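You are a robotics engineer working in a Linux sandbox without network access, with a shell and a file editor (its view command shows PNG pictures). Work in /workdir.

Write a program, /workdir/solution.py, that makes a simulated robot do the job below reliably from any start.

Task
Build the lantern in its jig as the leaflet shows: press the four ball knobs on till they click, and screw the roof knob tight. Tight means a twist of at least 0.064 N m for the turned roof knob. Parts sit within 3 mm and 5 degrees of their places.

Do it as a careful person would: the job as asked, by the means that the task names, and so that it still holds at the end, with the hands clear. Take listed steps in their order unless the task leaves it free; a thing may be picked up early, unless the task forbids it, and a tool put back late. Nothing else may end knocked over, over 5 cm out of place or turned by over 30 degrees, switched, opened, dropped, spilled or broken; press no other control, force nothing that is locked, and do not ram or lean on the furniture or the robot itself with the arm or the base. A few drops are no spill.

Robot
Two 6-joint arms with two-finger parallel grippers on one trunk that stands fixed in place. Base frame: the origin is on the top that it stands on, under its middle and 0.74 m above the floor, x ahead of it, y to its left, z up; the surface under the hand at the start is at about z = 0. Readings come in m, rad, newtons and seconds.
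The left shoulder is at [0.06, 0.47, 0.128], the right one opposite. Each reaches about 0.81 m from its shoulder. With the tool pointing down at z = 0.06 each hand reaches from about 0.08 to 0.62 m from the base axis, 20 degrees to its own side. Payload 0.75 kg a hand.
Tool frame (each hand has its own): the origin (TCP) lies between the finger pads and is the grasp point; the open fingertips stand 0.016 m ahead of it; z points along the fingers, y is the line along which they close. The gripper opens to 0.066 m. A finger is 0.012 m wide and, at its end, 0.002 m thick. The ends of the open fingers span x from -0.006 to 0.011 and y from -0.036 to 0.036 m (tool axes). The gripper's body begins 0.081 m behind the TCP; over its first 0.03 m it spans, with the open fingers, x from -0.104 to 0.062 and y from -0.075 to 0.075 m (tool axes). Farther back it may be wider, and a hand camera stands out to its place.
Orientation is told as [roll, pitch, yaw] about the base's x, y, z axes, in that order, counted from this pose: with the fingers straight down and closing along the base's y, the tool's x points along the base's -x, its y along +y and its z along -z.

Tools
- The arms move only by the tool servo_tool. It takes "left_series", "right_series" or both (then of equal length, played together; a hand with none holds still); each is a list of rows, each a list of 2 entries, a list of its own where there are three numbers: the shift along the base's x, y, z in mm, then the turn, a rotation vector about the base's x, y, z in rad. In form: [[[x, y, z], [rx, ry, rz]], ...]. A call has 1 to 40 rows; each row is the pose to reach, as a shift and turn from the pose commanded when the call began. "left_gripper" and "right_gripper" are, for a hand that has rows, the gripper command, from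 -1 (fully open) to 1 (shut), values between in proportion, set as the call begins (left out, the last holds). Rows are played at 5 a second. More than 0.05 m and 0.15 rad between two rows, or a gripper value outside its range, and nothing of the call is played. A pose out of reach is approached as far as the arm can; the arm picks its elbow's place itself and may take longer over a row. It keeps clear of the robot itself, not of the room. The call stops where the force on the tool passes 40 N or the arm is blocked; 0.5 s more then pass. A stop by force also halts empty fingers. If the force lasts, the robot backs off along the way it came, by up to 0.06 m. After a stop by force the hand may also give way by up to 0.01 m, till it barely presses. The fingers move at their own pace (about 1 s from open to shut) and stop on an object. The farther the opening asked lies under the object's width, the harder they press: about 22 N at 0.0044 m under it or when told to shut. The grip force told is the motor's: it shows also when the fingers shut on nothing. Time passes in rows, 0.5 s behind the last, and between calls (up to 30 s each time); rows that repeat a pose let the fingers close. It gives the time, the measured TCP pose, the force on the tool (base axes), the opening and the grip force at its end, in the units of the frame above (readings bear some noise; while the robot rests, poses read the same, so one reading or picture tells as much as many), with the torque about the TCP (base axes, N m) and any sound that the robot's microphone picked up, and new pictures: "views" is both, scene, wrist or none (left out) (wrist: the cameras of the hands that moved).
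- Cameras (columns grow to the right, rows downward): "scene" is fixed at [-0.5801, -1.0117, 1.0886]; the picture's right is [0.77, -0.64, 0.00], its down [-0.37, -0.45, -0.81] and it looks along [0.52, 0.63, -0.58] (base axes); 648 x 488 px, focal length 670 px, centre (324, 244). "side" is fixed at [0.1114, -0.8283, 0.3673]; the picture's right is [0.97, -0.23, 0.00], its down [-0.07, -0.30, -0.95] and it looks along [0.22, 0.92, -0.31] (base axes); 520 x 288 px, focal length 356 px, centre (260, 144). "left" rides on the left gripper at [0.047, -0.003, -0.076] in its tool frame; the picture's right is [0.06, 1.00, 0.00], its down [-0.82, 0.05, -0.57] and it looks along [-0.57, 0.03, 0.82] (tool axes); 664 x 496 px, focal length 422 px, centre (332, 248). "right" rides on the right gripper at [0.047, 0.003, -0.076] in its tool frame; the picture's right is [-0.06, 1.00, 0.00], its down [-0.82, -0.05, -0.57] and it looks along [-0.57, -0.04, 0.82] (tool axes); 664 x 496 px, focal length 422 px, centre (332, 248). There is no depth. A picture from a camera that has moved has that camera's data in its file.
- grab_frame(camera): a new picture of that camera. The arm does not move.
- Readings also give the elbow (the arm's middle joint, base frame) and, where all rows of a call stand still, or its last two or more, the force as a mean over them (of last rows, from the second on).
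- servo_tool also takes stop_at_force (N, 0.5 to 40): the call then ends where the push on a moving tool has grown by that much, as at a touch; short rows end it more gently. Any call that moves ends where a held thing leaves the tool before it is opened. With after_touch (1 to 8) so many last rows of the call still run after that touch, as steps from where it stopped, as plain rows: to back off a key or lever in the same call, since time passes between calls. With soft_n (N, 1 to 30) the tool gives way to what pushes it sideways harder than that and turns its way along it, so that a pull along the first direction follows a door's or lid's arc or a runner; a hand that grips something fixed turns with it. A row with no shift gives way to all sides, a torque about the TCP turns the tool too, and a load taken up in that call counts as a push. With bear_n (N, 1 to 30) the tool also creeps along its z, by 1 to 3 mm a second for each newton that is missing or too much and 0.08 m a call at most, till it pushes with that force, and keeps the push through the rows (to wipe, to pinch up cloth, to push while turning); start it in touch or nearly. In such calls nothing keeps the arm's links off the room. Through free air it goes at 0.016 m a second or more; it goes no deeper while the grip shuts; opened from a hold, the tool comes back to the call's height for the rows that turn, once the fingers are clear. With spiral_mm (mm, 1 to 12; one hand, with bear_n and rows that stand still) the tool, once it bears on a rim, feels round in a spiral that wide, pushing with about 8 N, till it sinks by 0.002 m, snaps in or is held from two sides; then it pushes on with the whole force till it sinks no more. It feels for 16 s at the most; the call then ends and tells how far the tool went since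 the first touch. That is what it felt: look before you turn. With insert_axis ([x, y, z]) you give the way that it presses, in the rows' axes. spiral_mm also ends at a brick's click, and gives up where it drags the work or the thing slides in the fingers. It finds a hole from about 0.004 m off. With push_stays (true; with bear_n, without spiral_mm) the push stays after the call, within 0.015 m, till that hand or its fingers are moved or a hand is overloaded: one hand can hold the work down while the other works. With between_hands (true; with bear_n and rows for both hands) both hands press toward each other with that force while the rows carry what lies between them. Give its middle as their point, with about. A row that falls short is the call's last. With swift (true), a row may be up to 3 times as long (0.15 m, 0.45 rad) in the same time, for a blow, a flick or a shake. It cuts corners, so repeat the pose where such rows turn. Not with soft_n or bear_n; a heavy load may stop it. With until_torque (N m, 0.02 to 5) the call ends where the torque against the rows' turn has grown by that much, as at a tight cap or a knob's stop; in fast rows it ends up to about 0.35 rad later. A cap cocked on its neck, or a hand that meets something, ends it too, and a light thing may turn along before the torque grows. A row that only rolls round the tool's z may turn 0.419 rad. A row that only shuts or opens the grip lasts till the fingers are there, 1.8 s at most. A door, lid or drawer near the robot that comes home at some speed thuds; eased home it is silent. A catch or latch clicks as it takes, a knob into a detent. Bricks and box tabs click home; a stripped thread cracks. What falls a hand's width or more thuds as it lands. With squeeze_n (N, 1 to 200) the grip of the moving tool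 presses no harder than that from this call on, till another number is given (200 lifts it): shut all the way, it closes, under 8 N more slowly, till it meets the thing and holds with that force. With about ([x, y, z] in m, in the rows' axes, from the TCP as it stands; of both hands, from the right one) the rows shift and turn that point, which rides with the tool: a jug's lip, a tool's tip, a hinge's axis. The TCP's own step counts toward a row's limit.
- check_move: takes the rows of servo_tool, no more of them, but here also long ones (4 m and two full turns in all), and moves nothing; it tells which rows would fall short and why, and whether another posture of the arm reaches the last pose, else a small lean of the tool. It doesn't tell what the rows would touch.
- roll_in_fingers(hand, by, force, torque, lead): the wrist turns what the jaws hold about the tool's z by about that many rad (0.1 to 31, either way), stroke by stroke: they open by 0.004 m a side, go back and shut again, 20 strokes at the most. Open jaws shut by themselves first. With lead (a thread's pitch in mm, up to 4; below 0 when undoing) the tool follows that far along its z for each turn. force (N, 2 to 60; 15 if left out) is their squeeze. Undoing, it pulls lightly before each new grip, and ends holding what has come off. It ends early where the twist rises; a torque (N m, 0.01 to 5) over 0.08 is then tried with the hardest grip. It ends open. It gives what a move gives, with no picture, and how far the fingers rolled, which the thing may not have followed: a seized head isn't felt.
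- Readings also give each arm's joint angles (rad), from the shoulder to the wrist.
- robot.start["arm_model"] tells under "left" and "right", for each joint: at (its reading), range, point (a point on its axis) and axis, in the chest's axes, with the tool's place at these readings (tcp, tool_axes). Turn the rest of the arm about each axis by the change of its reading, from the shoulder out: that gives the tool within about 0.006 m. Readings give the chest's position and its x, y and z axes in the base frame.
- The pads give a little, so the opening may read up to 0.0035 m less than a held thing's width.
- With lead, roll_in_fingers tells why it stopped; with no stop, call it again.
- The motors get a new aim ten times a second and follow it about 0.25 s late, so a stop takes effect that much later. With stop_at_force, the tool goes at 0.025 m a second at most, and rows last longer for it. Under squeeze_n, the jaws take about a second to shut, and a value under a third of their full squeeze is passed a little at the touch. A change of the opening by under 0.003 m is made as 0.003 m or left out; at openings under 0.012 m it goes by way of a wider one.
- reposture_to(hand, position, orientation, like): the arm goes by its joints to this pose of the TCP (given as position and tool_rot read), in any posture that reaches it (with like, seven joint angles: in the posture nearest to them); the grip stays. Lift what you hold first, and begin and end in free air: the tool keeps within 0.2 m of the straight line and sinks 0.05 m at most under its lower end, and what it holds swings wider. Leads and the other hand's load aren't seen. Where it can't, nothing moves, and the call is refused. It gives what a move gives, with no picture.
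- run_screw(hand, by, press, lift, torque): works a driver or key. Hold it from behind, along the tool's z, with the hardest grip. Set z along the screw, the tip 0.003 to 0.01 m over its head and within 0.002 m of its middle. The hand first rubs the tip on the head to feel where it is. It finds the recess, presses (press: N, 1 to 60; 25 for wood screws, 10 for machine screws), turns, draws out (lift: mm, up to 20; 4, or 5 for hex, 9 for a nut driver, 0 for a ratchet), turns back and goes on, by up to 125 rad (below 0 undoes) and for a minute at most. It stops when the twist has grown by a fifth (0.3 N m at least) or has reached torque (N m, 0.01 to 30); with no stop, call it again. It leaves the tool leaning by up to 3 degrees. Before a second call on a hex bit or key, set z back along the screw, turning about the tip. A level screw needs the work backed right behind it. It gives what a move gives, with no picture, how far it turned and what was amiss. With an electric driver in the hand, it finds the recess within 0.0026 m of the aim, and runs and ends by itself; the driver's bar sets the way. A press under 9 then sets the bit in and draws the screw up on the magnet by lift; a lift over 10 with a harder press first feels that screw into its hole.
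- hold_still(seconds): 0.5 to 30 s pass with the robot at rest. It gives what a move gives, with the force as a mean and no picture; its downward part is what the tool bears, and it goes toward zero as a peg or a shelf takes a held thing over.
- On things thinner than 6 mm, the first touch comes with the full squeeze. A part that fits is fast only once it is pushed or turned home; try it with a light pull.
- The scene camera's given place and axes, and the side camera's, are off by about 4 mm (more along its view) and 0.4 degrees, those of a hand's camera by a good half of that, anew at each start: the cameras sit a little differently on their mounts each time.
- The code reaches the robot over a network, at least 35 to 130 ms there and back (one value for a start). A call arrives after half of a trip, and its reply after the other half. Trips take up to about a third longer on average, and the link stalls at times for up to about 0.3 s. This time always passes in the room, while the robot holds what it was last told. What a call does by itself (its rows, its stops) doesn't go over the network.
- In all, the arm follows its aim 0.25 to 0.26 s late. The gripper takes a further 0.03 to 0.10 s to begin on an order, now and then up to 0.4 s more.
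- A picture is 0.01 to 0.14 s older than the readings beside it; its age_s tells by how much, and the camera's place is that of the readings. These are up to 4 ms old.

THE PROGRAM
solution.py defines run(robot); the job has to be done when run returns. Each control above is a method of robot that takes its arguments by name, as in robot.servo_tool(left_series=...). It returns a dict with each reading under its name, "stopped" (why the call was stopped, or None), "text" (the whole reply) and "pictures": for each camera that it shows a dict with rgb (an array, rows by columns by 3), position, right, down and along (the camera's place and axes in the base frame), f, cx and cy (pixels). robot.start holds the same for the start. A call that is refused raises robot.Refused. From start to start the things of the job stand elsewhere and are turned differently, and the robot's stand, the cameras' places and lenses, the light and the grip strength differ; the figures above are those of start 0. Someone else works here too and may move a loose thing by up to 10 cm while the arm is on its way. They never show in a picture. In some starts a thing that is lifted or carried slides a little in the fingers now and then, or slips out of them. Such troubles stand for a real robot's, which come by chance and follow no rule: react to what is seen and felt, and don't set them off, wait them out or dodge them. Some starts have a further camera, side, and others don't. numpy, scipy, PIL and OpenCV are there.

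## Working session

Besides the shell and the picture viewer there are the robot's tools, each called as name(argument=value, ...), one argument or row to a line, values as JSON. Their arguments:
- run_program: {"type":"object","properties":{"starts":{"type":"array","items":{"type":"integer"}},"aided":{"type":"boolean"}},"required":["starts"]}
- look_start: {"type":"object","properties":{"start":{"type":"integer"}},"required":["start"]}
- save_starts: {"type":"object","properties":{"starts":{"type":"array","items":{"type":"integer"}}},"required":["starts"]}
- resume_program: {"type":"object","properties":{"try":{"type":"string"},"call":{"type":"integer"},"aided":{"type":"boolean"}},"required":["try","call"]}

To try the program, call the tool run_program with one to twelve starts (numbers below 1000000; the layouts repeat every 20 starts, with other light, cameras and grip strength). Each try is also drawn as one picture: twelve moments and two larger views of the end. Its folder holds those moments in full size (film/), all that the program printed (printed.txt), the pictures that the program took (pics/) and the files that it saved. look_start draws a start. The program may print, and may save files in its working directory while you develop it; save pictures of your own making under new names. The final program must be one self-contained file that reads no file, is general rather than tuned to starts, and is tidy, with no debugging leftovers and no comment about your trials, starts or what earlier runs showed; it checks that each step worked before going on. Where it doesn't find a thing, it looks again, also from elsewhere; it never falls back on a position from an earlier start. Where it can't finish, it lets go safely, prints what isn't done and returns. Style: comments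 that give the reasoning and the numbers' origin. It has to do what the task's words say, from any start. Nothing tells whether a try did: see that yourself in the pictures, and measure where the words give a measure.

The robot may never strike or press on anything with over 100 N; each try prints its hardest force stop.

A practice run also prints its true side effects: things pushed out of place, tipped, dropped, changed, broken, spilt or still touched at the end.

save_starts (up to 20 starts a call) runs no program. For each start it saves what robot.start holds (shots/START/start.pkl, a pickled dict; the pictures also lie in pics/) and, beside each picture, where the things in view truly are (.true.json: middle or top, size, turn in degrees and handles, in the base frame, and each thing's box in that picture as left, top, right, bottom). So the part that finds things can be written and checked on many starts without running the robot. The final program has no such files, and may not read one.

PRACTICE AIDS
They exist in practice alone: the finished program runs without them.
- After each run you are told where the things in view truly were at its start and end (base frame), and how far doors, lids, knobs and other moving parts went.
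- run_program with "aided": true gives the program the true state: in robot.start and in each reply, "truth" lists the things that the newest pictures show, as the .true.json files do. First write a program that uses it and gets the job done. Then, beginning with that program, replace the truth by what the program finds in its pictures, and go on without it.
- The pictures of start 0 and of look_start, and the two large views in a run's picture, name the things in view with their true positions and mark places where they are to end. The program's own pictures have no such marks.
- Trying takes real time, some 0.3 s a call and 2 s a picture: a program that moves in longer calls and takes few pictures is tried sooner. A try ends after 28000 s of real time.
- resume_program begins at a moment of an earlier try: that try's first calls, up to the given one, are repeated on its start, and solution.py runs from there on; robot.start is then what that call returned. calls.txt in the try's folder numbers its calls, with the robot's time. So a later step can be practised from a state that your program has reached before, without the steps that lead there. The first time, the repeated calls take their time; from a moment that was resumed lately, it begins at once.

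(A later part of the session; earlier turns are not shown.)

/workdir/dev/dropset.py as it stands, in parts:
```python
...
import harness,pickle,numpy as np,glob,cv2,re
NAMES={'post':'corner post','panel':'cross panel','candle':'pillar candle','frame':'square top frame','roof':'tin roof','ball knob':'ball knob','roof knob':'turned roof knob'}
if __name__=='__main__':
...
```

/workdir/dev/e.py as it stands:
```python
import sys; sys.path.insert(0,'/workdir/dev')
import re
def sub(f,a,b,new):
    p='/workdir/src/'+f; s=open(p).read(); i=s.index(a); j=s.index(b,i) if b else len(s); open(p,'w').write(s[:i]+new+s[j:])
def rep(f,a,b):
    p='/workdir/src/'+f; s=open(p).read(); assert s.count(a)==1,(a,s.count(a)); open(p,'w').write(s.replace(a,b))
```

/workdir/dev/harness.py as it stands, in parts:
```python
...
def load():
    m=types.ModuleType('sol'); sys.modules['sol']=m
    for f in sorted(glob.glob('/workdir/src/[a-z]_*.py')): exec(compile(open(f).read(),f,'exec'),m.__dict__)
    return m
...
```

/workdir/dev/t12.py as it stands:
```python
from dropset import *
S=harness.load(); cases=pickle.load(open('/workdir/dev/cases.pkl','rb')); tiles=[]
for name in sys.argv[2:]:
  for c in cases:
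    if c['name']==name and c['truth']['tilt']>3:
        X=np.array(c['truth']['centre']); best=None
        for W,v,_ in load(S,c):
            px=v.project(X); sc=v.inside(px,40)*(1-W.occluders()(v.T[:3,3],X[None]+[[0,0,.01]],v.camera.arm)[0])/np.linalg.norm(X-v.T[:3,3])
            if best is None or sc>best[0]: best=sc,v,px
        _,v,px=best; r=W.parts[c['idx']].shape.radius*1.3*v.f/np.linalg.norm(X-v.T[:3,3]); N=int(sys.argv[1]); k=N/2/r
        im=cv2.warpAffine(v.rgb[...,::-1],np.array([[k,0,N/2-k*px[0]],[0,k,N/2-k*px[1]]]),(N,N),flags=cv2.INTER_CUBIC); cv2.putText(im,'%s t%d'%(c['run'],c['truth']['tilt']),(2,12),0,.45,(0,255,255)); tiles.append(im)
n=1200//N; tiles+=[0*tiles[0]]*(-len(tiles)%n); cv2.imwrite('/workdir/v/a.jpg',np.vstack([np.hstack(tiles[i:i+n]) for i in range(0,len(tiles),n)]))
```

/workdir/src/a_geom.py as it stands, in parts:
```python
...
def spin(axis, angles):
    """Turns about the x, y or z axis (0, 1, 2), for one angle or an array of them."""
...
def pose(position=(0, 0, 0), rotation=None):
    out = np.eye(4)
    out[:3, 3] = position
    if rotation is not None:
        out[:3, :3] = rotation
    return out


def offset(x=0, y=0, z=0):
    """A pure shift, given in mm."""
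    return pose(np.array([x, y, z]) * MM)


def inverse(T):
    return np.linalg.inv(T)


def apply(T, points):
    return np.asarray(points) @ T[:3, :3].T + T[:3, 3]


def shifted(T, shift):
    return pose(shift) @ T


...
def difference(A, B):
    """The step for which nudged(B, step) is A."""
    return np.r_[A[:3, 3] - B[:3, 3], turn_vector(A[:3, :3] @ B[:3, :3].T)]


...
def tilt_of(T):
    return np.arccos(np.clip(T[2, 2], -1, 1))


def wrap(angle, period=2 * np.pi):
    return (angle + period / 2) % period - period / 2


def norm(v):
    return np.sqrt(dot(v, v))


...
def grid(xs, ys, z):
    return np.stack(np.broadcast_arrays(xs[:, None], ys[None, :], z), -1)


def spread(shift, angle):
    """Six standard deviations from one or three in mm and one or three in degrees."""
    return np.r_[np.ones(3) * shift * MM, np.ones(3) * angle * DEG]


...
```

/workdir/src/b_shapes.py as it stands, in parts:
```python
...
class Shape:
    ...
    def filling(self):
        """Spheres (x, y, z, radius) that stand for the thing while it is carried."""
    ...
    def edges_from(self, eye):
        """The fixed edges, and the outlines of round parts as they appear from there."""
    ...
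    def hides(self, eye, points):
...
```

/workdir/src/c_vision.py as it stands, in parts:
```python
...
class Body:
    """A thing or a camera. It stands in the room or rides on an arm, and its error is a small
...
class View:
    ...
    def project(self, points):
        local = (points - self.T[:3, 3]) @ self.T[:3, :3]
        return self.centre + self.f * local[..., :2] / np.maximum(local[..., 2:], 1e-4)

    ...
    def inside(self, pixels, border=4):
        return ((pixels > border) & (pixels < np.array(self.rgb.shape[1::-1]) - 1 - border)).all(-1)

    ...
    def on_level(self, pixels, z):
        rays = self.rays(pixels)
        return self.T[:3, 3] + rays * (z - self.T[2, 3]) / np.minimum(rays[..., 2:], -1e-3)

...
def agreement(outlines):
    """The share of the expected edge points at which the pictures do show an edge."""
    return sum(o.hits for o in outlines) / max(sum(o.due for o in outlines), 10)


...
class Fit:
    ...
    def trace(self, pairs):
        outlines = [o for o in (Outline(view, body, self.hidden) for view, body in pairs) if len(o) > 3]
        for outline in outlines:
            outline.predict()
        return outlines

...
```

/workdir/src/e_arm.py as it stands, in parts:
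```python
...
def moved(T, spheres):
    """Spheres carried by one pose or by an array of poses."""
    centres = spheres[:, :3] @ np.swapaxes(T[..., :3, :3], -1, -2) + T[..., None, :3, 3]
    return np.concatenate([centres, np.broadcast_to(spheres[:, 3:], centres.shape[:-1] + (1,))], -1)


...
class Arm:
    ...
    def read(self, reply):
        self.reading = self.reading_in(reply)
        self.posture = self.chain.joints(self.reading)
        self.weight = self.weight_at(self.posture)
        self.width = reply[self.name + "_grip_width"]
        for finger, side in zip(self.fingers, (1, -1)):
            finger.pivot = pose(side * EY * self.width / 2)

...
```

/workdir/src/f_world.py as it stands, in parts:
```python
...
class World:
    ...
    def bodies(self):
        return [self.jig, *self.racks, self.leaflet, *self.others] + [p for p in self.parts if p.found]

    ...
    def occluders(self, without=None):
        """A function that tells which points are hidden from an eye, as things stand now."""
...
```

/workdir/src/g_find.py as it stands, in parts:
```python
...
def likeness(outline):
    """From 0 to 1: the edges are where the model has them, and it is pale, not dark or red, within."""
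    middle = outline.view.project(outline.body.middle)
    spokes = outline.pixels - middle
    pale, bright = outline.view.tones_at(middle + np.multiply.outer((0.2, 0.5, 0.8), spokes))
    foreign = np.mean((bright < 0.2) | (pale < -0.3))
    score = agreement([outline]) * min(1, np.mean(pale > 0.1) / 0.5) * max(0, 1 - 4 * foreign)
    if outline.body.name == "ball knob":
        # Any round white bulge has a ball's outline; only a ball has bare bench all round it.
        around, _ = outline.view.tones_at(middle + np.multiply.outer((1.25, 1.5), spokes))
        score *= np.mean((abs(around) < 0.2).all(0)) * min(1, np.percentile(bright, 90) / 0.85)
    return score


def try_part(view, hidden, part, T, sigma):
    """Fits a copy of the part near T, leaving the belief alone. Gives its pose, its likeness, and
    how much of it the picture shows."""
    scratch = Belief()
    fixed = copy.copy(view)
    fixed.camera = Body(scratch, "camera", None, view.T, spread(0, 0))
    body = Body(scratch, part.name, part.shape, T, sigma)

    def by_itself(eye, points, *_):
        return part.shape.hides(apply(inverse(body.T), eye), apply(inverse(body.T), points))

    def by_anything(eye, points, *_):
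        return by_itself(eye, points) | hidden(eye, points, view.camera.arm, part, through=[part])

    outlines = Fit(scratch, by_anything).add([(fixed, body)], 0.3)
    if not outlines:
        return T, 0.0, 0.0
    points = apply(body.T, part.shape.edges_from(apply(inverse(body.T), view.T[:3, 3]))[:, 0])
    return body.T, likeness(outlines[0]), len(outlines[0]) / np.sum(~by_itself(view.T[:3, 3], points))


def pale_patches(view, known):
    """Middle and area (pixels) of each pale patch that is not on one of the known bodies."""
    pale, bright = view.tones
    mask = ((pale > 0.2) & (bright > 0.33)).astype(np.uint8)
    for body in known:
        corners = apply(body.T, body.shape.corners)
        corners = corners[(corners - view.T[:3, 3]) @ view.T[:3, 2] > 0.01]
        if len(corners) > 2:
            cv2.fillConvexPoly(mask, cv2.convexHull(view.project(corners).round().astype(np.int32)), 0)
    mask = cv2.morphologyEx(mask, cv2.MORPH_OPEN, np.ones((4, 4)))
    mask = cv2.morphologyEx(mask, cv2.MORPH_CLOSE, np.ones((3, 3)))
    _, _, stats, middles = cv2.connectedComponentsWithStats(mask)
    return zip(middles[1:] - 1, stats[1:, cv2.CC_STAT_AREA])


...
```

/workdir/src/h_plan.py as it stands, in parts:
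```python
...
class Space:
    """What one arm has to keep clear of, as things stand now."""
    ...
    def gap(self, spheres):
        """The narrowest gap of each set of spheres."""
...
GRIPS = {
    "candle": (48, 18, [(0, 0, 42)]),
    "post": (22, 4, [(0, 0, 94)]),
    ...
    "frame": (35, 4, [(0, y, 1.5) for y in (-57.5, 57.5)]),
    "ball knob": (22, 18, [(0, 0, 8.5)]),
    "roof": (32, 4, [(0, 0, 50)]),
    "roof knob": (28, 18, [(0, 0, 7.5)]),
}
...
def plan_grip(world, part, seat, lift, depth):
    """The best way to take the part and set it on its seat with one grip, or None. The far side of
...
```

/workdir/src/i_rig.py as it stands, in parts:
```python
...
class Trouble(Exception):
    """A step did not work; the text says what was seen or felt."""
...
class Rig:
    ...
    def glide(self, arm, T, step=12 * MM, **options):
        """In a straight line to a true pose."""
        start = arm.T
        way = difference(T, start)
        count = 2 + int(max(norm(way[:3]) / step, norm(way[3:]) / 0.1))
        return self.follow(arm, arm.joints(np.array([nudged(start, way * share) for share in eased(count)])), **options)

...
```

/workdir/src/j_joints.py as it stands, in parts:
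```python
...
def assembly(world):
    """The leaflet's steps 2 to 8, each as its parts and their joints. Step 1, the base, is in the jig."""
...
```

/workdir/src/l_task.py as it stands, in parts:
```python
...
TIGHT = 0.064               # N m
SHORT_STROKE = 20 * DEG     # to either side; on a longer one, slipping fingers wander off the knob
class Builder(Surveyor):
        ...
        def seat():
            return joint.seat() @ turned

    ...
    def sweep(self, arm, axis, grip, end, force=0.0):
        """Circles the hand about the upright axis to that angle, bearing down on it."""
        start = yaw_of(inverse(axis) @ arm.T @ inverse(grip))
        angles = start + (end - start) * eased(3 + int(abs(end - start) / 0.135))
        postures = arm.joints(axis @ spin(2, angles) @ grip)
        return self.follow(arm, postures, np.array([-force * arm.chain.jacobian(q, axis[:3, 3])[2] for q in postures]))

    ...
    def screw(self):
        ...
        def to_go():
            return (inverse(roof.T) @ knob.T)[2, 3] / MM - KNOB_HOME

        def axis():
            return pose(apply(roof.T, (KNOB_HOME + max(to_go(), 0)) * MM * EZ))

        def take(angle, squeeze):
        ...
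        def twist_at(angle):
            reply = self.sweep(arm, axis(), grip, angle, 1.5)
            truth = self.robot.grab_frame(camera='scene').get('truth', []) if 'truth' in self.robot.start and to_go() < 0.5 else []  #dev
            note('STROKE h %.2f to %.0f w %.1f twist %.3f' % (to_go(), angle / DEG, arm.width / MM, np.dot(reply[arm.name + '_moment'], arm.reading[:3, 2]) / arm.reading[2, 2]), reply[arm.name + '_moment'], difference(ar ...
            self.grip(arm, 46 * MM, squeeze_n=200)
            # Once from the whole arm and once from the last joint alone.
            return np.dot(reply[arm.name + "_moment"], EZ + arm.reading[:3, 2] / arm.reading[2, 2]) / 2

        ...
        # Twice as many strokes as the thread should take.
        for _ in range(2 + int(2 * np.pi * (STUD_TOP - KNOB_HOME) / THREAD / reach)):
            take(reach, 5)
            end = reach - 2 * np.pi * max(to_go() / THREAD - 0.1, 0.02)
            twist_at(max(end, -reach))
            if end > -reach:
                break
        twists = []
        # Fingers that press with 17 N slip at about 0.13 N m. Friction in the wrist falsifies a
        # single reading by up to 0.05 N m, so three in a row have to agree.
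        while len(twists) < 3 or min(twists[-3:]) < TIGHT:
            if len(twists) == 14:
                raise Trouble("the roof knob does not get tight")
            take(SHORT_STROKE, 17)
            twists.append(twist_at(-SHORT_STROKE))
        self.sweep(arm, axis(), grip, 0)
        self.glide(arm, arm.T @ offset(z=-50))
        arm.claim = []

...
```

```bash
cd /workdir; export OMP_NUM_THREADS=1 OPENBLAS_NUM_THREADS=1; cat > /tmp/ed.py <<'EOF'
import sys; sys.path.insert(0,'/workdir/dev')
from e import *
sub('l_task.py','''        # Fingers that press with 17 N''','''        self.sweep(arm, axis(), grip, 0)
        self.glide(arm, arm.T @ offset(z=-50))''','''        # Fingers that press with 17 N slip at about 0.13 N m, which spares the thread. Friction in
        # the wrist falsifies a single reading by up to 0.05 N m, so three count together.
        while len(twists) < 4 or np.mean(twists[-3:]) < 1.25 * TIGHT or to_go() > 0.3:
            if len(twists) == 14:
                raise Trouble("the roof knob does not get tight")
            take(SHORT_STROKE, min(17 + len(twists), 25))
            twists.append(twist_at(-SHORT_STROKE))
''')
EOF
python3 /tmp/ed.py; cd dev; python3 - <<'EOF'
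import pickle,numpy as np
cases=pickle.load(open('cases.pkl','rb'))
print(cases[0]['truth'])
for name in ['frame','candle','roof','post','panel','roof knob']:
    print(name,' '.join('%s:h%.0f/z%.0f/t%d/d%.0f'%(c['run'],c['at'][2]*1e3,c['truth']['centre'][2]*1e3,c['truth']['tilt'],1e3*np.linalg.norm((c['at']-c['truth']['centre'])[:2])) for c in cases if c['name']==name))
EOF
python3 t12.py 200 frame candle roof post
```

```text
{'name': 'turned roof knob', 'centre': [0.506, 0.301, 0.013], 'size': [0.028, 0.028, 0.043], 'yaw': 62.0, 'tilt': 95, 'foot_top_z': [-0.007, 0.033]}
frame 80:h77/z29/t8/d11 81:h136/z26/t6/d55 82:h85/z17/t0/d3 83:h184/z27/t7/d100 84:h85/z25/t5/d30 86:h47/z17/t0/d1 87:h180/z36/t25/d78 89:h76/z17/t0/d20 90:h87/z17/t0/d2 93:h130/z30/t14/d25 95:h41/z17/t0/d2
candle 80:h54/z33/t0/d52 81:h55/z52/t0/d1 82:h50/z50/t90/d56 83:h32/z33/t0/d2 84:h183/z33/t0/d9 85:h34/z33/t0/d4 86:h86/z59/t0/d50 87:h93/z33/t0/d102 89:h58/z33/t0/d114 90:h56/z24/t90/d229 93:h55/z33/t0/d9 95:h50/z52/t0/d3
roof 80:h178/z53/t59/d147 81:h110/z35/t0/d1 82:h111/z35/t0/d101 83:h74/z35/t0/d84 84:h61/z35/t0/d37 86:h184/z27/t121/d223 87:h182/z61/t0/d77 89:h72/z35/t0/d93 90:h45/z35/t0/d34 93:h86/z35/t0/d124 95:h178/z120/t0/d1
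post 80:h61/z89/t0/d6 81:h70/z103/t0/d101 82:h56/z83/t0/d5 83:h104/z35/t93/d84 84:h50/z83/t0/d4 86:h65/z35/t92/d66 87:h70/z103/t0/d10 89:h207/z32/t89/d53 90:h66/z11/t90/d129 93:h150/z11/t90/d78 95:h84/z11/t90/d170
panel 80:h134/z69/t34/d30 81:h191/z74/t29/d37 82:h189/z69/t34/d38 83:h132/z74/t15/d14 84:h40/z64/t2/d5 86:h145/z13/t100/d158 87:h121/z64/t4/d10 89:h196/z67/t90/d76 90:h145/z2/t90/d158 93:h121/z64/t3/d2 95:h158/z73/t34/d20
roof knob 80:h181/z13/t95/d76 81:h220/z39/t95/d35 82:h232/z37/t80/d29 83:h124/z13/t95/d106 84:h236/z41/t0/d1 85:h192/z13/t95/d250 86:h237/z41/t0/d1 87:h70/z13/t95/d101 89:h97/z13/t95/d53 90:h233/z41/t0/d2 93:h110/z13/t95/d74 95:h29/z22/t0/d0
```

View /workdir/v/a.jpg

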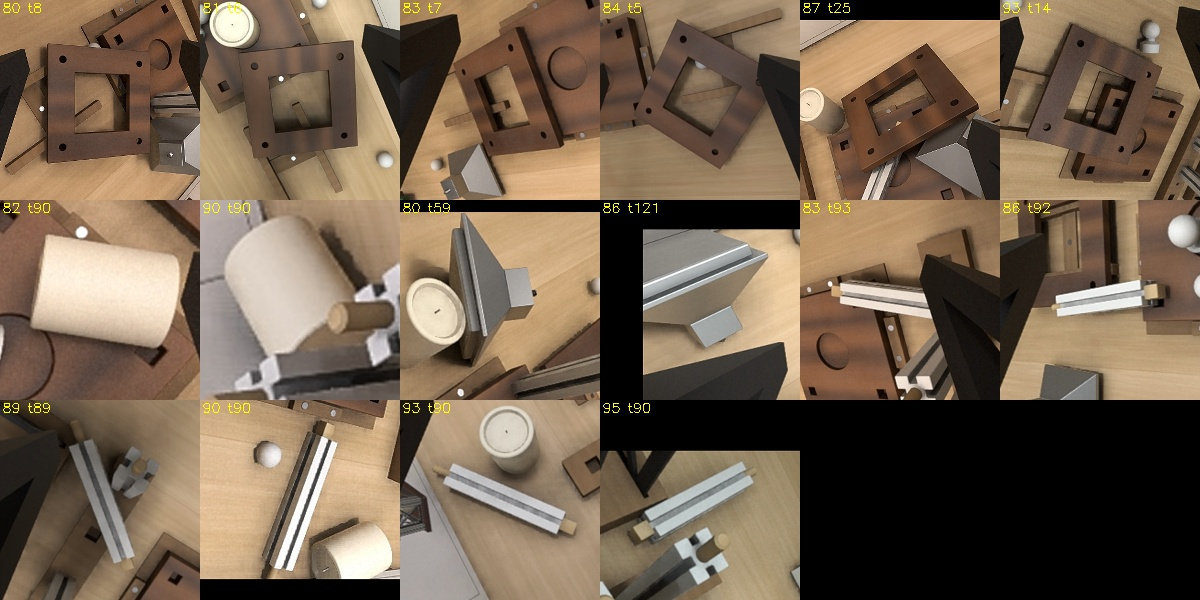

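```bash
cd /workdir; export OMP_NUM_THREADS=1 OPENBLAS_NUM_THREADS=1; cat >> src/g_find.py <<'EOF'


# How a part may come to rest after a fall: its tilt, and the turn after which it looks the same (degrees).
RESTING = {"candle": [(0, 1), (90, 180)], "post": [(0, 90), (90, 360)], "frame": [(0, 90)],
           "panel": [(0, 180), (16, 360), (32, 360), (90, 180)], "ball knob": [(0, 1)],
           "roof": [(0, 90), (121, 360)], "roof knob": [(0, 1), (95, 360)]}
FALLEN = spread(4, 6)


def stray_edges(world, view, hidden):
    """For twelve directions: how near each pixel is to such an edge, of those that nothing known explains."""
    slopes = [cv2.Sobel(np.sqrt(view.smooth), cv2.CV_32F, *order) * 100 for order in ((1, 0), (0, 1))]
    edges = cv2.Canny(*np.int16(slopes), 60, 150, L2gradient=True)
    for outline in Fit(world.belief, hidden).trace([(view, body) for body in world.bodies]):
        along = outline.normals[:, None, ::-1] * [(7, -7), (-7, 7)]
        cv2.polylines(edges, np.int32((outline.pixels[:, None] + along).round()), False, 0, 3)
    normals = np.angle(((slopes[0] + 1j * slopes[1])**2).sum(-1)) / 2
    distances = [cv2.distanceTransform(np.uint8((edges == 0) | (abs(wrap(normals - way, np.pi)) > 18 * DEG)),
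                                       cv2.DIST_L2, 3) for way in np.arange(12) * np.pi / 12]
    return np.array(distances)


def resting_places(world, view, hidden, part, middle):
    """Poses near a point in which the part would lie on many stray edges, best first."""
    shape, eye = part.shape, view.T[:3, 3]
    nearness = np.exp(-(stray_edges(world, view, hidden) / (2.5 + 25 * shape.radius))**2)
    pale, bright = view.tones
    coloured = bright < 0.6 if part.name in ("frame", "panel") else (pale > 0.12) & (bright > 0.25)
    last = np.array(view.rgb.shape[1::-1]) - 1
    pixels = grid(np.arange(0, last[0], 3), np.arange(0, last[1], 3), 0).reshape(-1, 3)[:, :2]
    out = []

    def at(points):
        columns, rows = np.moveaxis(np.clip(view.project(points).round(), 0, last).astype(int), -1, 0)
        return rows, columns

    for level, (tilt, period) in itertools.product((3 * MM, 22 * MM), RESTING[part.name]):
        lying = spin(0, tilt * DEG) @ pose(-shape.centre)
        everywhere = view.on_level(pixels, level - apply(lying, shape.corners)[:, 2].min())
        everywhere = everywhere[(norm((everywhere - middle)[:, :2]) < 0.3) & (norm(everywhere - eye) < 0.6)]
        for T in spin(2, np.arange(0, period, 7.5) * DEG) @ lying:
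            inner = apply(T, shape.filling[::1 + len(shape.filling) // 12, :3])
            spots = everywhere[coloured[at(everywhere[:, None] + inner)].mean(1) > 0.55]
            if len(spots):
                seen_from = apply(inverse(T), eye - middle * (1, 1, 0))
                edges = shape.edges_from(seen_from)
                edges = edges[~shape.hides(seen_from, edges[:, 0])]
                edges = edges[::1 + len(edges) // 60]
                points = apply(T, edges[:, 0])
                du, dv = (view.project(middle * (1, 1, 0) + apply(T, edges[:, 0] + MM * edges[:, 1])) - view.project(middle * (1, 1, 0) + points)).T
                ways = np.round(np.arctan2(du, -dv) * 12 / np.pi).astype(int) % 12
                scores = nearness[(ways, *at(spots[:, None] + points))].mean(1)
                out.append((scores.max(), shifted(T, spots[scores.argmax()])))
    return sorted(out, key=lambda pair: -pair[0])
EOF
cat > dev/t13.py <<'EOF'
from dropset import *
import time
np.set_printoptions(suppress=True,precision=2,linewidth=200)
S=harness.load(); cases=pickle.load(open('/workdir/dev/cases.pkl','rb'))
for c in cases:
    if c['name'] in sys.argv[1:] and (c['truth']['tilt']>3 or c['name']=='frame' or c['truth']['centre'][2]>c['truth']['size'][2]/2+.012):
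        X=np.array(c['truth']['centre']); out=[]; t=time.time()
        for W,v,_ in load(S,c):
            part=W.parts[c['idx']]; hid=W.occluders()
            if not v.inside(v.project(X),10): out.append('out'); continue
            R=S.resting_places(W,v,hid,part,c['at'])[:10]; res=[]
            for k,(sc,T) in enumerate(R):
                T2,like,shown=S.try_part(v,hid,part,T,S.FALLEN)
                res.append((like*min(1,shown/.7),k,sc,shown,S.norm(S.apply(T2,part.shape.centre)-X)*1e3,S.tilt_of(T2)/S.DEG))
            b=max(res); wrong=max([r[0] for r in res if r[4]>25],default=0)
            out.append('%.2f #%d(%.2f) e%.0f t%.0f w%.2f'%(b[0],b[1],b[2],b[4],b[5],wrong))
        print(c['name'],c['run'],'t%d'%c['truth']['tilt'],' | '.join(out),'%.0fs'%(time.time()-t))
EOF
python3 - <<'EOF'
import sys; sys.path.insert(0,'/workdir/dev')
from e import *
rep('g_find.py','''    middle = outline.view.project(outline.body.middle)
''','''    if outline.body.name in ("frame", "panel", "post"):
        return agreement([outline])
    middle = outline.view.project(outline.body.middle)
''')
rep('g_find.py','''    body = Body(scratch, part.name, part.shape, T, sigma)
''','''    body = Body(scratch, part.name, part.shape, T, sigma)
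    body.put(T, sigma, pivot=T @ pose(part.shape.centre))
''')
EOF
cd dev; (python3 t13.py frame candle roof > /tmp/f1 2>&1 & python3 t13.py post panel 'roof knob' > /tmp/f2 2>&1; wait); cat /tmp/f1 /tmp/f2
```

```text
Still running in the background as job /tmp/bash_jobs.1000/f6e8e0584db7 (pid 7064).
```

```bash
cat /tmp/f1 /tmp/f2; ps aux | grep t13 | head -4
```

```text
roof 80 t59 0.31 #6(0.55) e62 t124 w0.31 | 0.32 #9(0.67) e36 t124 w0.32 | 0.60 #9(0.66) e156 t112 w0.60 | 0.73 #3(0.75) e148 t119 w0.73 22s
frame 80 t8 0.00 #9(0.84) e310 t0 w0.00 | 0.16 #5(0.82) e297 t6 w0.16 | 0.00 #9(0.84) e296 t0 w0.00 | 0.00 #9(0.85) e270 t0 w0.00 9s
candle 81 t0 0.95 #4(0.64) e1 t0 w0.55 | 0.96 #9(0.60) e1 t0 w0.00 | 0.22 #6(0.61) e245 t90 w0.22 | 0.94 #2(0.61) e1 t0 w0.62 6s
frame 81 t6 0.88 #4(0.52) e2 t6 w0.20 | 0.90 #1(0.75) e1 t6 w0.14 | 0.89 #1(0.65) e1 t6 w0.42 | 0.87 #3(0.61) e2 t6 w0.35 12s
candle 82 t90 0.07 #2(0.73) e172 t0 w0.07 | 0.00 #9(0.78) e191 t90 w0.00 | 0.81 #8(0.70) e5 t91 w0.00 | 0.00 #9(0.77) e253 t90 w0.00 4s
frame 82 t0 0.90 #1(0.79) e4 t0 w0.02 | 0.93 #1(0.82) e4 t0 w0.02 | 0.88 #1(0.88) e4 t0 w0.01 | 0.91 #9(0.70) e4 t0 w0.02 8s
frame 83 t7 0.21 #0(0.77) e152 t4 w0.21 | 0.81 #8(0.71) e4 t7 w0.16 | 0.83 #5(0.67) e4 t7 w0.04 | 0.80 #0(0.76) e4 t7 w0.05 9s
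frame 84 t5 0.83 #1(0.64) e5 t5 w0.03 | 0.85 #1(0.71) e4 t5 w0.00 | 0.87 #0(0.79) e5 t6 w0.11 | 0.88 #6(0.68) e5 t5 w0.06 11s
candle 86 t0 0.93 #0(0.78) e1 t1 w0.70 | 0.59 #1(0.84) e2 t0 w0.10 | 0.92 #4(0.55) e1 t1 w0.69 | 0.94 #0(0.87) e1 t0 w0.68 5s
roof 86 t121 0.49 #5(0.58) e270 t130 w0.49 | 0.11 #9(0.47) e85 t121 w0.11 | 0.29 #7(0.69) e513 t134 w0.29 | 0.79 #2(0.72) e3 t121 w0.30 26s
frame 86 t0 0.95 #6(0.85) e1 t0 w0.06 | 0.91 #6(0.84) e1 t0 w0.01 | 0.89 #0(0.90) e1 t0 w0.03 | 0.91 #6(0.82) e2 t0 w0.00 8s
roof 87 t0 0.85 #4(0.55) e5 t0 w0.56 | 0.75 #0(0.71) e5 t0 w0.70 | 0.81 #9(0.56) e5 t0 w0.57 | 0.74 #3(0.60) e5 t0 w0.47 28s
frame 87 t25 0.35 #3(0.57) e18 t21 w0.30 | 0.47 #6(0.51) e5 t25 w0.31 | 0.42 #7(0.60) e14 t24 w0.35 | 0.76 #3(0.57) e4 t25 w0.31 11s
frame 89 t0 0.95 #2(0.72) e2 t0 w0.02 | 0.93 #1(0.68) e2 t0 w0.00 | 0.93 #1(0.78) e3 t0 w0.04 | 0.94 #3(0.69) e2 t0 w0.01 10s
candle 90 t90 out | out | out | 0.38 #7(0.50) e92 t92 w0.38 1s
frame 90 t0 0.94 #5(0.80) e1 t0 w0.05 | 0.94 #1(0.87) e1 t0 w0.04 | 0.93 #0(0.89) e1 t0 w0.00 | 0.94 #0(0.88) e1 t0 w0.05 8s
frame 93 t14 0.00 #9(0.87) e318 t0 w0.00 | 0.84 #7(0.79) e4 t14 w0.14 | 0.00 #9(0.85) e308 t0 w0.00 | 0.23 #8(0.80) e122 t0 w0.23 10s
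candle 95 t0 0.59 #9(0.63) e24 t3 w0.00 | 0.34 #1(0.54) e41 t90 w0.34 | 0.86 #1(0.65) e2 t0 w0.55 | 0.97 #1(0.59) e1 t1 w0.33 6s
roof 95 t0 0.00 #9(0.68) e229 t121 w0.00 | 0.78 #1(0.75) e303 t119 w0.78 | 0.40 #8(0.66) e288 t118 w0.40 | 0.23 #6(0.64) e293 t121 w0.23 25s
frame 95 t0 0.87 #4(0.52) e3 t0 w0.31 | 0.86 #2(0.55) e2 t0 w0.00 | 0.86 #4(0.59) e5 t0 w0.17 | 0.85 #1(0.83) e2 t0 w0.00 12s
agent     7095  0.0  0.0   4320  2680 ?        S    15:47   0:00 grep t13
```

```bash
cd /workdir; kill -- -$(cat /tmp/bash_jobs.1000/f6e8e0584db7/pid); export OMP_NUM_THREADS=1 OPENBLAS_NUM_THREADS=1; python3 - <<'EOF'
import sys; sys.path.insert(0,'/workdir/dev')
from e import *
f='g_find.py'
sub(f,'def pale_patches(','    mask = cv2.morphologyEx(mask, cv2.MORPH_OPEN','''def blank(mask, view, bodies):
    """The mask without the pixels that these bodies cover."""
    mask = mask.astype(np.uint8)
    for body in bodies:
        corners = apply(body.T, body.shape.corners)
        corners = corners[(corners - view.T[:3, 3]) @ view.T[:3, 2] > 0.01]
        if len(corners) > 2:
            cv2.fillConvexPoly(mask, cv2.convexHull(view.project(corners).round().astype(np.int32)), 0)
    return mask


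def pale_patches(view, known):
    """Middle and area (pixels) of each pale patch that is not on one of the known bodies."""
    pale, bright = view.tones
    mask = blank((pale > 0.2) & (bright > 0.33), view, known)
''')
sub(f,'# How a part may come to rest',None,'''# How a part may come to rest after a fall: its tilt, and the turn after which it looks the same (degrees).
RESTING = {"candle": [(0, 1), (90, 180)], "post": [(0, 90), (90, 360)], "frame": [(0, 90)],
           "panel": [(0, 180), (16, 360), (32, 360), (90, 180)], "ball knob": [(0, 1)],
           "roof": [(0, 90)], "roof knob": [(0, 1), (95, 360)]}
FALLEN = spread(4, 6)


def stray_edges(world, view, hidden):
    """For twelve directions: how far each pixel is from such an edge, of those that nothing known explains."""
    slopes = [cv2.Sobel(np.sqrt(view.smooth), cv2.CV_32F, *order) * 100 for order in ((1, 0), (0, 1))]
    edges = cv2.Canny(*np.int16(slopes), 60, 150, L2gradient=True)
    for outline in Fit(world.belief, hidden).trace([(view, body) for body in world.bodies]):
        along = outline.normals[:, None, ::-1] * [(7, -7), (-7, 7)]
        cv2.polylines(edges, np.int32((outline.pixels[:, None] + along).round()), False, 0, 3)
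    normals = np.angle(((slopes[0] + 1j * slopes[1])**2).sum(-1)) / 2
    return np.array([cv2.distanceTransform(np.uint8((edges == 0) | (abs(wrap(normals - way, np.pi)) > 18 * DEG)),
                                           cv2.DIST_L2, 3) for way in np.arange(12) * np.pi / 12])


def resting_places(world, view, hidden, part, near):
    """The poses within 0.3 m of a point that put the part on its own colour and on most stray edges."""
    shape, eye = part.shape, view.T[:3, 3]
    blur = 2.5 + 25 * shape.radius      # pixels; what the steps in turn and height may be off by
    pale, bright = view.tones
    tall = [p for p in world.parts if p.found and p not in (world.base, world.frame)] + [world.leaflet]
    colour = bright < 0.6 if part.name in ("frame", "panel") else (pale > 0.12) & (bright > 0.25)
    colour = np.pad(blank(colour, view, tall + world.others + view.camera.arm.fingers), 1)
    nearness = np.pad(np.exp(-(stray_edges(world, view, hidden) / blur)**2), ((0, 0), (1, 1), (1, 1)))
    size = np.array(view.rgb.shape[1::-1])
    pixels = grid(np.arange(0, size[0], blur), np.arange(0, size[1], blur), 0).reshape(-1, 3)[:, :2]

    def at(points):
        columns, rows = np.moveaxis(np.clip(view.project(points) + 1.5, 0, size + 1).astype(int), -1, 0)
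        return rows, columns

    # It lies on the bench, on the station, whose tops are all 12 to 26 mm high, or on the lantern.
    levels, rated = [2, 22] + [BASE_TOP + POST_LENGTH + FRAME_THICKNESS] * world.posts[0].done, []
    for level, (tilt, period) in itertools.product(levels, RESTING[part.name]):
        lying = spin(0, tilt * DEG) @ pose(-shape.centre)
        everywhere = view.on_level(pixels, level * MM - apply(lying, shape.corners)[:, 2].min())
        everywhere = everywhere[(norm((everywhere - near)[:, :2]) < 0.3) & (norm(everywhere - eye) < 0.6)]
        for T in spin(2, np.arange(0, period, 7.5) * DEG) @ lying:
            spots, misses = everywhere, np.zeros(len(everywhere))
            inner = apply(T, shape.filling[::1 + len(shape.filling) // 12, :3])
            for point in inner:
                misses += (1 - colour[at(spots + point)]) / len(inner)
                spots, misses = spots[misses < 0.45], misses[misses < 0.45]
            if len(spots):
                middle = np.median(spots, 0)
                seen_from = apply(inverse(T), eye - middle)
                edges = shape.edges_from(seen_from)
                edges = edges[~shape.hides(seen_from, edges[:, 0])]
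                points, along = apply(T, edges[::1 + len(edges) // 60, 0]), edges[::1 + len(edges) // 60, 1] @ T[:3, :3].T
                across, down = (view.project(middle + points + MM * along) - view.project(middle + points)).T
                ways = np.round(np.arctan2(across, -down) * 12 / np.pi).astype(int) % 12
                scores = nearness[(ways, *at(spots[:, None] + points))].mean(1)
                rated.append((scores.max(), shifted(T, spots[scores.argmax()])))
    best = []
    for _, T in sorted(rated, key=lambda pair: -pair[0]):
        if len(best) < 12 and sum((abs(difference(T, other)) < spread(30, 12)).all() for other in best) < 2:
            best.append(T)
    return best
''')
p='/workdir/dev/t13.py'; s=open(p).read()
s=s.replace("[:10]","").replace("for k,(sc,T) in enumerate(R):","for k,T in enumerate(R):").replace("k,sc,shown","k,0,shown").replace("#%d(%.2f)","#%d").replace("b[1],b[2],","b[1],").replace("max(res)","max(res,default=[0]*6)")
open(p,'w').write(s)
EOF
cd dev; (timeout 500 python3 -u t13.py frame candle roof 'roof knob' > /tmp/f1 2>&1 & timeout 500 python3 -u t13.py post panel  > /tmp/f2 2>&1; wait); sort /tmp/f1 /tmp/f2
```

```text
candle 81 t0 0.95 #0 e2 t0 w0.47 | 0.96 #1 e1 t0 w0.38 | 0.98 #2 e1 t0 w0.41 | 0.94 #1 e1 t0 w0.43 5s
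candle 82 t90 0.89 #1 e5 t91 w0.22 | 0.76 #0 e5 t88 w0.22 | 0.82 #5 e5 t91 w0.27 | 0.88 #5 e5 t91 w0.29 4s
candle 86 t0 0.89 #0 e1 t0 w0.70 | 0.59 #0 e2 t1 w0.24 | 0.92 #1 e1 t1 w0.70 | 0.95 #0 e1 t0 w0.58 5s
candle 90 t90 out | out | out | 0.76 #10 e2 t90 w0.42 1s
candle 95 t0 0.86 #1 e2 t0 w0.60 | 0.58 #5 e28 t6 w0.58 | 0.88 #1 e2 t0 w0.56 | 0.96 #1 e1 t1 w0.43 4s
frame 80 t8 0.86 #0 e4 t8 w0.18 | 0.91 #0 e4 t8 w0.37 | 0.87 #0 e4 t7 w0.16 | 0.87 #0 e4 t8 w0.36 6s
frame 81 t6 0.87 #1 e2 t6 w0.25 | 0.90 #0 e1 t6 w0.22 | 0.89 #2 e1 t6 w0.32 | 0.86 #0 e2 t6 w0.27 9s
frame 82 t0 0.90 #0 e4 t0 w0.33 | 0.93 #1 e4 t0 w0.32 | 0.88 #3 e4 t0 w0.46 | 0.91 #0 e4 t0 w0.17 6s
frame 83 t7 0.81 #2 e4 t7 w0.25 | 0.79 #1 e4 t7 w0.27 | 0.84 #4 e4 t7 w0.32 | 0.80 #2 e4 t7 w0.25 7s
frame 84 t5 0.83 #1 e5 t5 w0.31 | 0.85 #1 e4 t5 w0.20 | 0.87 #0 e5 t6 w0.36 | 0.88 #1 e5 t5 w0.37 8s
frame 86 t0 0.95 #3 e1 t0 w0.13 | 0.91 #2 e1 t0 w0.27 | 0.89 #0 e1 t0 w0.37 | 0.91 #3 e2 t0 w0.25 7s
frame 87 t25 0.39 #6 e116 t4 w0.39 | 0.34 #3 e29 t20 w0.34 | 0.43 #3 e17 t12 w0.39 | 0.66 #0 e4 t26 w0.31 6s
frame 89 t0 0.95 #1 e2 t0 w0.41 | 0.93 #0 e2 t0 w0.47 | 0.93 #3 e3 t0 w0.11 | 0.94 #0 e2 t0 w0.17 7s
frame 90 t0 0.93 #2 e1 t0 w0.38 | 0.94 #1 e1 t0 w0.36 | 0.93 #0 e1 t0 w0.11 | 0.94 #1 e1 t0 w0.29 6s
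frame 93 t14 0.84 #3 e4 t14 w0.24 | 0.83 #2 e4 t14 w0.29 | 0.76 #0 e2 t14 w0.31 | 0.83 #4 e4 t14 w0.38 8s
frame 95 t0 0.87 #0 e3 t0 w0.26 | 0.86 #0 e2 t0 w0.28 | 0.85 #1 e4 t0 w0.35 | 0.85 #1 e2 t0 w0.22 9s
panel 80 t34 0.94 #2 e41 t1 w0.94 | 0.78 #0 e3 t35 w0.73 | 0.90 #1 e4 t34 w0.61 | 0.74 #0 e5 t35 w0.62 24s
panel 81 t29 0.69 #1 e13 t26 w0.68 | 0.70 #1 e10 t29 w0.50 | 0.63 #11 e86 t21 w0.63 | 0.84 #6 e2 t29 w0.39 27s
panel 82 t34 0.71 #2 e5 t34 w0.31 | 0.84 #1 e31 t4 w0.84 | 0.43 #10 e41 t20 w0.43 | 0.68 #1 e160 t5 w0.68 30s
panel 83 t15 0.88 #1 e4 t15 w0.40 | 0.90 #0 e4 t15 w0.55 | 0.91 #0 e4 t15 w0.74 | 0.71 #1 e149 t18 w0.71 24s
panel 86 t100 0.67 #9 e2 t100 w0.41 | 0.42 #6 e49 t28 w0.42 | 0.93 #1 e2 t100 w0.68 | 0.92 #2 e2 t100 w0.66 37s
panel 87 t4 0.90 #7 e5 t4 w0.81 | 0.95 #1 e5 t4 w0.28 | 0.97 #2 e5 t4 w0.63 | 0.85 #1 e5 t4 w0.72 24s
panel 89 t90 0.61 #4 e53 t3 w0.61 | 0.69 #8 e71 t19 w0.69 | 0.70 #1 e56 t16 w0.70 | 0.57 #7 e35 t5 w0.57 27s
panel 90 t90 0.88 #1 e146 t6 w0.88 | 0.75 #7 e121 t10 w0.75 | 0.66 #1 e3 t91 w0.48 | 0.88 #1 e2 t90 w0.55 26s
panel 95 t34 0.82 #1 e2 t34 w0.46 | 0.78 #5 e2 t34 w0.67 | 0.81 #1 e2 t34 w0.51 | 0.76 #5 e2 t34 w0.53 19s
post 81 t0 0.28 #1 e75 t91 w0.28 | 0.38 #3 e91 t79 w0.38 | 0.37 #6 e123 t88 w0.37 | 0.90 #0 e1 t0 w0.39 9s
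post 83 t93 0.57 #2 e4 t86 w0.39 | 0.93 #6 e2 t94 w0.36 | 0.68 #3 e3 t94 w0.37 | 0.92 #0 e2 t94 w0.39 8s
post 86 t92 0.76 #1 e2 t92 w0.52 | 0.79 #0 e1 t92 w0.56 | 0.80 #0 e3 t92 w0.46 | 0.59 #0 e5 t88 w0.25 8s
post 87 t0 0.92 #3 e6 t0 w0.35 | 0.93 #0 e6 t0 w0.42 | 0.93 #4 e6 t0 w0.47 | 0.69 #2 e6 t1 w0.35 10s
post 89 t89 0.64 #0 e4 t92 w0.26 | 0.83 #0 e3 t89 w0.46 | 0.87 #0 e3 t88 w0.63 | 0.75 #0 e3 t89 w0.46 11s
post 90 t90 0.86 #0 e4 t88 w0.41 | 0.85 #0 e1 t90 w0.46 | 0.83 #0 e3 t90 w0.44 | 0.82 #4 e1 t90 w0.37 16s
post 93 t90 0.65 #1 e8 t94 w0.47 | 0.70 #0 e3 t90 w0.38 | 0.60 #3 e2 t89 w0.34 | 0.64 #0 e3 t92 w0.45 7s
post 95 t90 0.76 #2 e1 t90 w0.24 | 0.46 #0 e0 t90 w0.29 | 0.17 #3 e271 t0 w0.17 | 0.41 #0 e2 t85 w0.33 8s
roof 80 t59 0.43 #6 e173 t7 w0.43 | 0.17 #7 e44 t0 w0.17 | 0.32 #7 e28 t8 w0.32 | 0.34 #1 e63 t5 w0.34 5s
roof 86 t121 0.18 #9 e327 t0 w0.18 | 0.27 #8 e201 t0 w0.27 | 0.26 #6 e295 t0 w0.26 | 0.32 #5 e276 t14 w0.32 6s
roof 87 t0 0.85 #2 e5 t0 w0.24 | 0.75 #1 e5 t0 w0.19 | 0.81 #2 e5 t0 w0.31 | 0.74 #1 e5 t0 w0.28 7s
roof 95 t0 0.15 #3 e64 t0 w0.15 | 0.26 #10 e167 t0 w0.26 | 0.35 #5 e55 t4 w0.35 | 0.38 #3 e55 t1 w0.38 8s
roof knob 80 t95 0.80 #1 e7 t92 w0.20 | 0.67 #5 e7 t85 w0.25 | 0.81 #0 e7 t97 w0.32 | 0.64 #0 e5 t96 w0.49 9s
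roof knob 81 t95 0.90 #0 e2 t98 w0.20 | 0.86 #0 e3 t97 w0.11 | 0.87 #2 e3 t97 w0.04 | 0.84 #2 e2 t98 w0.02 10s
roof knob 82 t80 0.71 #7 e5 t89 w0.43 | 0.87 #6 e5 t82 w0.00 | 0.75 #0 e5 t81 w0.23 | 0.88 #5 e5 t82 w0.05 10s
roof knob 83 t95 0.71 #0 e3 t95 w0.28 | 0.84 #0 e1 t96 w0.26 | 0.77 #0 e1 t95 w0.34 | 0.80 #7 e1 t95 w0.29 9s
roof knob 84 t0 0.83 #0 e4 t1 w0.36 | 0.82 #0 e5 t0 w0.11 | 0.83 #0 e4 t1 w0.41 | 0.83 #0 e5 t1 w0.10 10s
roof knob 85 t95 out | out | out | out 0s
roof knob 86 t0 0.84 #1 e3 t1 w0.50 | 0.82 #0 e2 t0 w0.12 | 0.91 #0 e3 t1 w0.10 | 0.79 #0 e3 t1 w0.41 8s
roof knob 87 t95 0.93 #0 e7 t96 w0.26 | 0.82 #0 e6 t95 w0.43 | 0.87 #3 e6 t95 w0.52 | 0.79 #0 e6 t95 w0.40 9s
roof knob 89 t95 0.77 #1 e2 t95 w0.58 | 0.84 #1 e2 t96 w0.00 | 0.80 #4 e4 t95 w0.37 | 0.77 #7 e3 t95 w0.44 8s
roof knob 90 t0 0.90 #0 e1 t0 w0.11 | 0.85 #0 e1 t1 w0.10 | 0.84 #0 e1 t1 w0.09 | 0.84 #0 e1 t1 w0.13 9s
roof knob 93 t95 0.85 #1 e4 t97 w0.46 | 0.83 #0 e4 t95 w0.11 | 0.83 #1 e4 t96 w0.25 | 0.80 #0 e4 t95 w0.10 11s
```

```bash
cd /workdir; export OMP_NUM_THREADS=1 OPENBLAS_NUM_THREADS=1; sed -i 's/(48, 18, /(48, 20, /; s/(22, 18, /(22, 20, /; s/(28, 18, /(28, 20, /' src/h_plan.py; cat > dev/t14.py <<'EOF'
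from dropset import *
S=harness.load(); rnd=np.random.default_rng(0)
for name,ck,k in [('candle',2,0),('post',4,1),('panel',8,2),('frame',11,3),('ball knob',12,4),('roof knob',17,6)][int(sys.argv[1])::2]:
    res=[]
    for d in '100','105','106','119':
        rig=pickle.load(open(f'/workdir/runs/020_start{d}/ck{ck}.pkl','rb'))[1]; W=rig.world
        parts,joints=next(S.itertools.islice(S.assembly(W),k,None)); part=[p for p in parts if not p.built][0]; J=[j for j in joints if all(p.joint!=j.name for p in parts)]
        src=part.T; n=0
        while n<10:
            tilt={'frame':rnd.uniform(0,20),'roof knob':95,'panel':rnd.uniform(10,34)}.get(name,90)
            T=S.spin(2,rnd.uniform(0,6.28))@S.spin(0,tilt*S.DEG)@S.pose(-part.shape.centre)
            at=src[:3,3]+rnd.uniform(0,.6)*(W.base.T[:3,3]-src[:3,3])+rnd.normal(0,.04,3); at[2]=-S.apply(T,part.shape.corners)[:,2].min()+.013*(name=='frame')
            T=S.shifted(T,at)
            if name=='panel': sg=rnd.choice([-1,1]); T=src@S.offset(0,sg*(120*np.sin(tilt*S.DEG)-55),18)@S.spin(0,sg*tilt*S.DEG)
            elif S.Space(W,ignore=[part]).gap(S.moved(T,part.shape.filling)+(0,0,.004,0))<-.001: continue
            part.put(T,S.STANDING); n+=1; j=J[rnd.integers(len(J))]
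            p=S.plan_grip(W,part,j.seat(),S.LIFT,j.depth+j.over); res.append(p.cost if p else 99)
    print(name,np.sort(res).round(0).astype(int))
EOF
cd dev; (timeout 500 python3 -u t14.py 0 > /tmp/f1 2>&1 & timeout 500 python3 -u t14.py 1  > /tmp/f2 2>&1; wait); cat /tmp/f1 /tmp/f2
```

```text
candle [ 1  1  1  1  1  1  1  1  1  1  2  2  2  2  2  2  2  2  2  2  2  2  2  3
  3  3  3  3  3 99 99 99 99 99 99 99 99 99 99 99]
panel [ 1  1  1  1  1  1  1  1  1  1  1  1  2  2  2  2  2  2  2  2  2  2  2  3
  3  3 99 99 99 99 99 99 99 99 99 99 99 99 99 99]
ball knob [ 2  2  2  2  2  2  2  2  2  2  2  2  3  3  4 99 99 99 99 99 99 99 99 99
 99 99 99 99 99 99 99 99 99 99 99 99 99 99 99 99]
post [ 1  2  2  2  2  3  3 12 13 26 99 99 99 99 99 99 99 99 99 99 99 99 99 99
 99 99 99 99 99 99 99 99 99 99 99 99 99 99 99 99]
frame [0 0 0 0 0 0 0 0 0 0 0 0 0 0 0 0 0 0 0 0 0 0 0 0 0 1 1 1 1 1 1 1 1 1 1 1 1
 1 1 1]
roof knob [ 1  2  2  2  2  2  2  2  2  2  2  2  3  3  3  3 99 99 99 99 99 99 99 99
 99 99 99 99 99 99 99 99 99 99 99 99 99 99 99 99]
```

```bash
cd /workdir/dev; export OMP_NUM_THREADS=1 OPENBLAS_NUM_THREADS=1; cat > t15.py <<'EOF'
from dropset import *
S=harness.load(); cases=pickle.load(open('/workdir/dev/cases.pkl','rb')); tiles=[]; N=75
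for c in cases:
    if c['name']=='ball knob' and c['truth']['tilt']>3 or c['name']=='candle' and c['run'] in('82','81','87','93'):
        X=np.array(c['truth']['centre'])
        for W,v,_ in load(S,c):
            px=v.project(X); r=W.parts[c['idx']].shape.radius*(1.7 if c['name'][0]=='b' else 1.1)*v.f/np.linalg.norm(X-v.T[:3,3]); k=N/2/r
            im=cv2.warpAffine(v.rgb[...,::-1],np.array([[k,0,N/2-k*px[0]],[0,k,N/2-k*px[1]]]),(N,N),flags=cv2.INTER_CUBIC); cv2.putText(im,'%s t%d'%(c['run'],c['truth']['tilt']),(1,8),0,.33,(0,255,255)); tiles.append(im)
n=16; tiles+=[0*tiles[0]]*(-len(tiles)%n); cv2.imwrite('/workdir/v/a.jpg',np.vstack([np.hstack(tiles[i:i+n]) for i in range(0,len(tiles),n)]))
EOF
python3 t15.py
```

```text
(no output)
```

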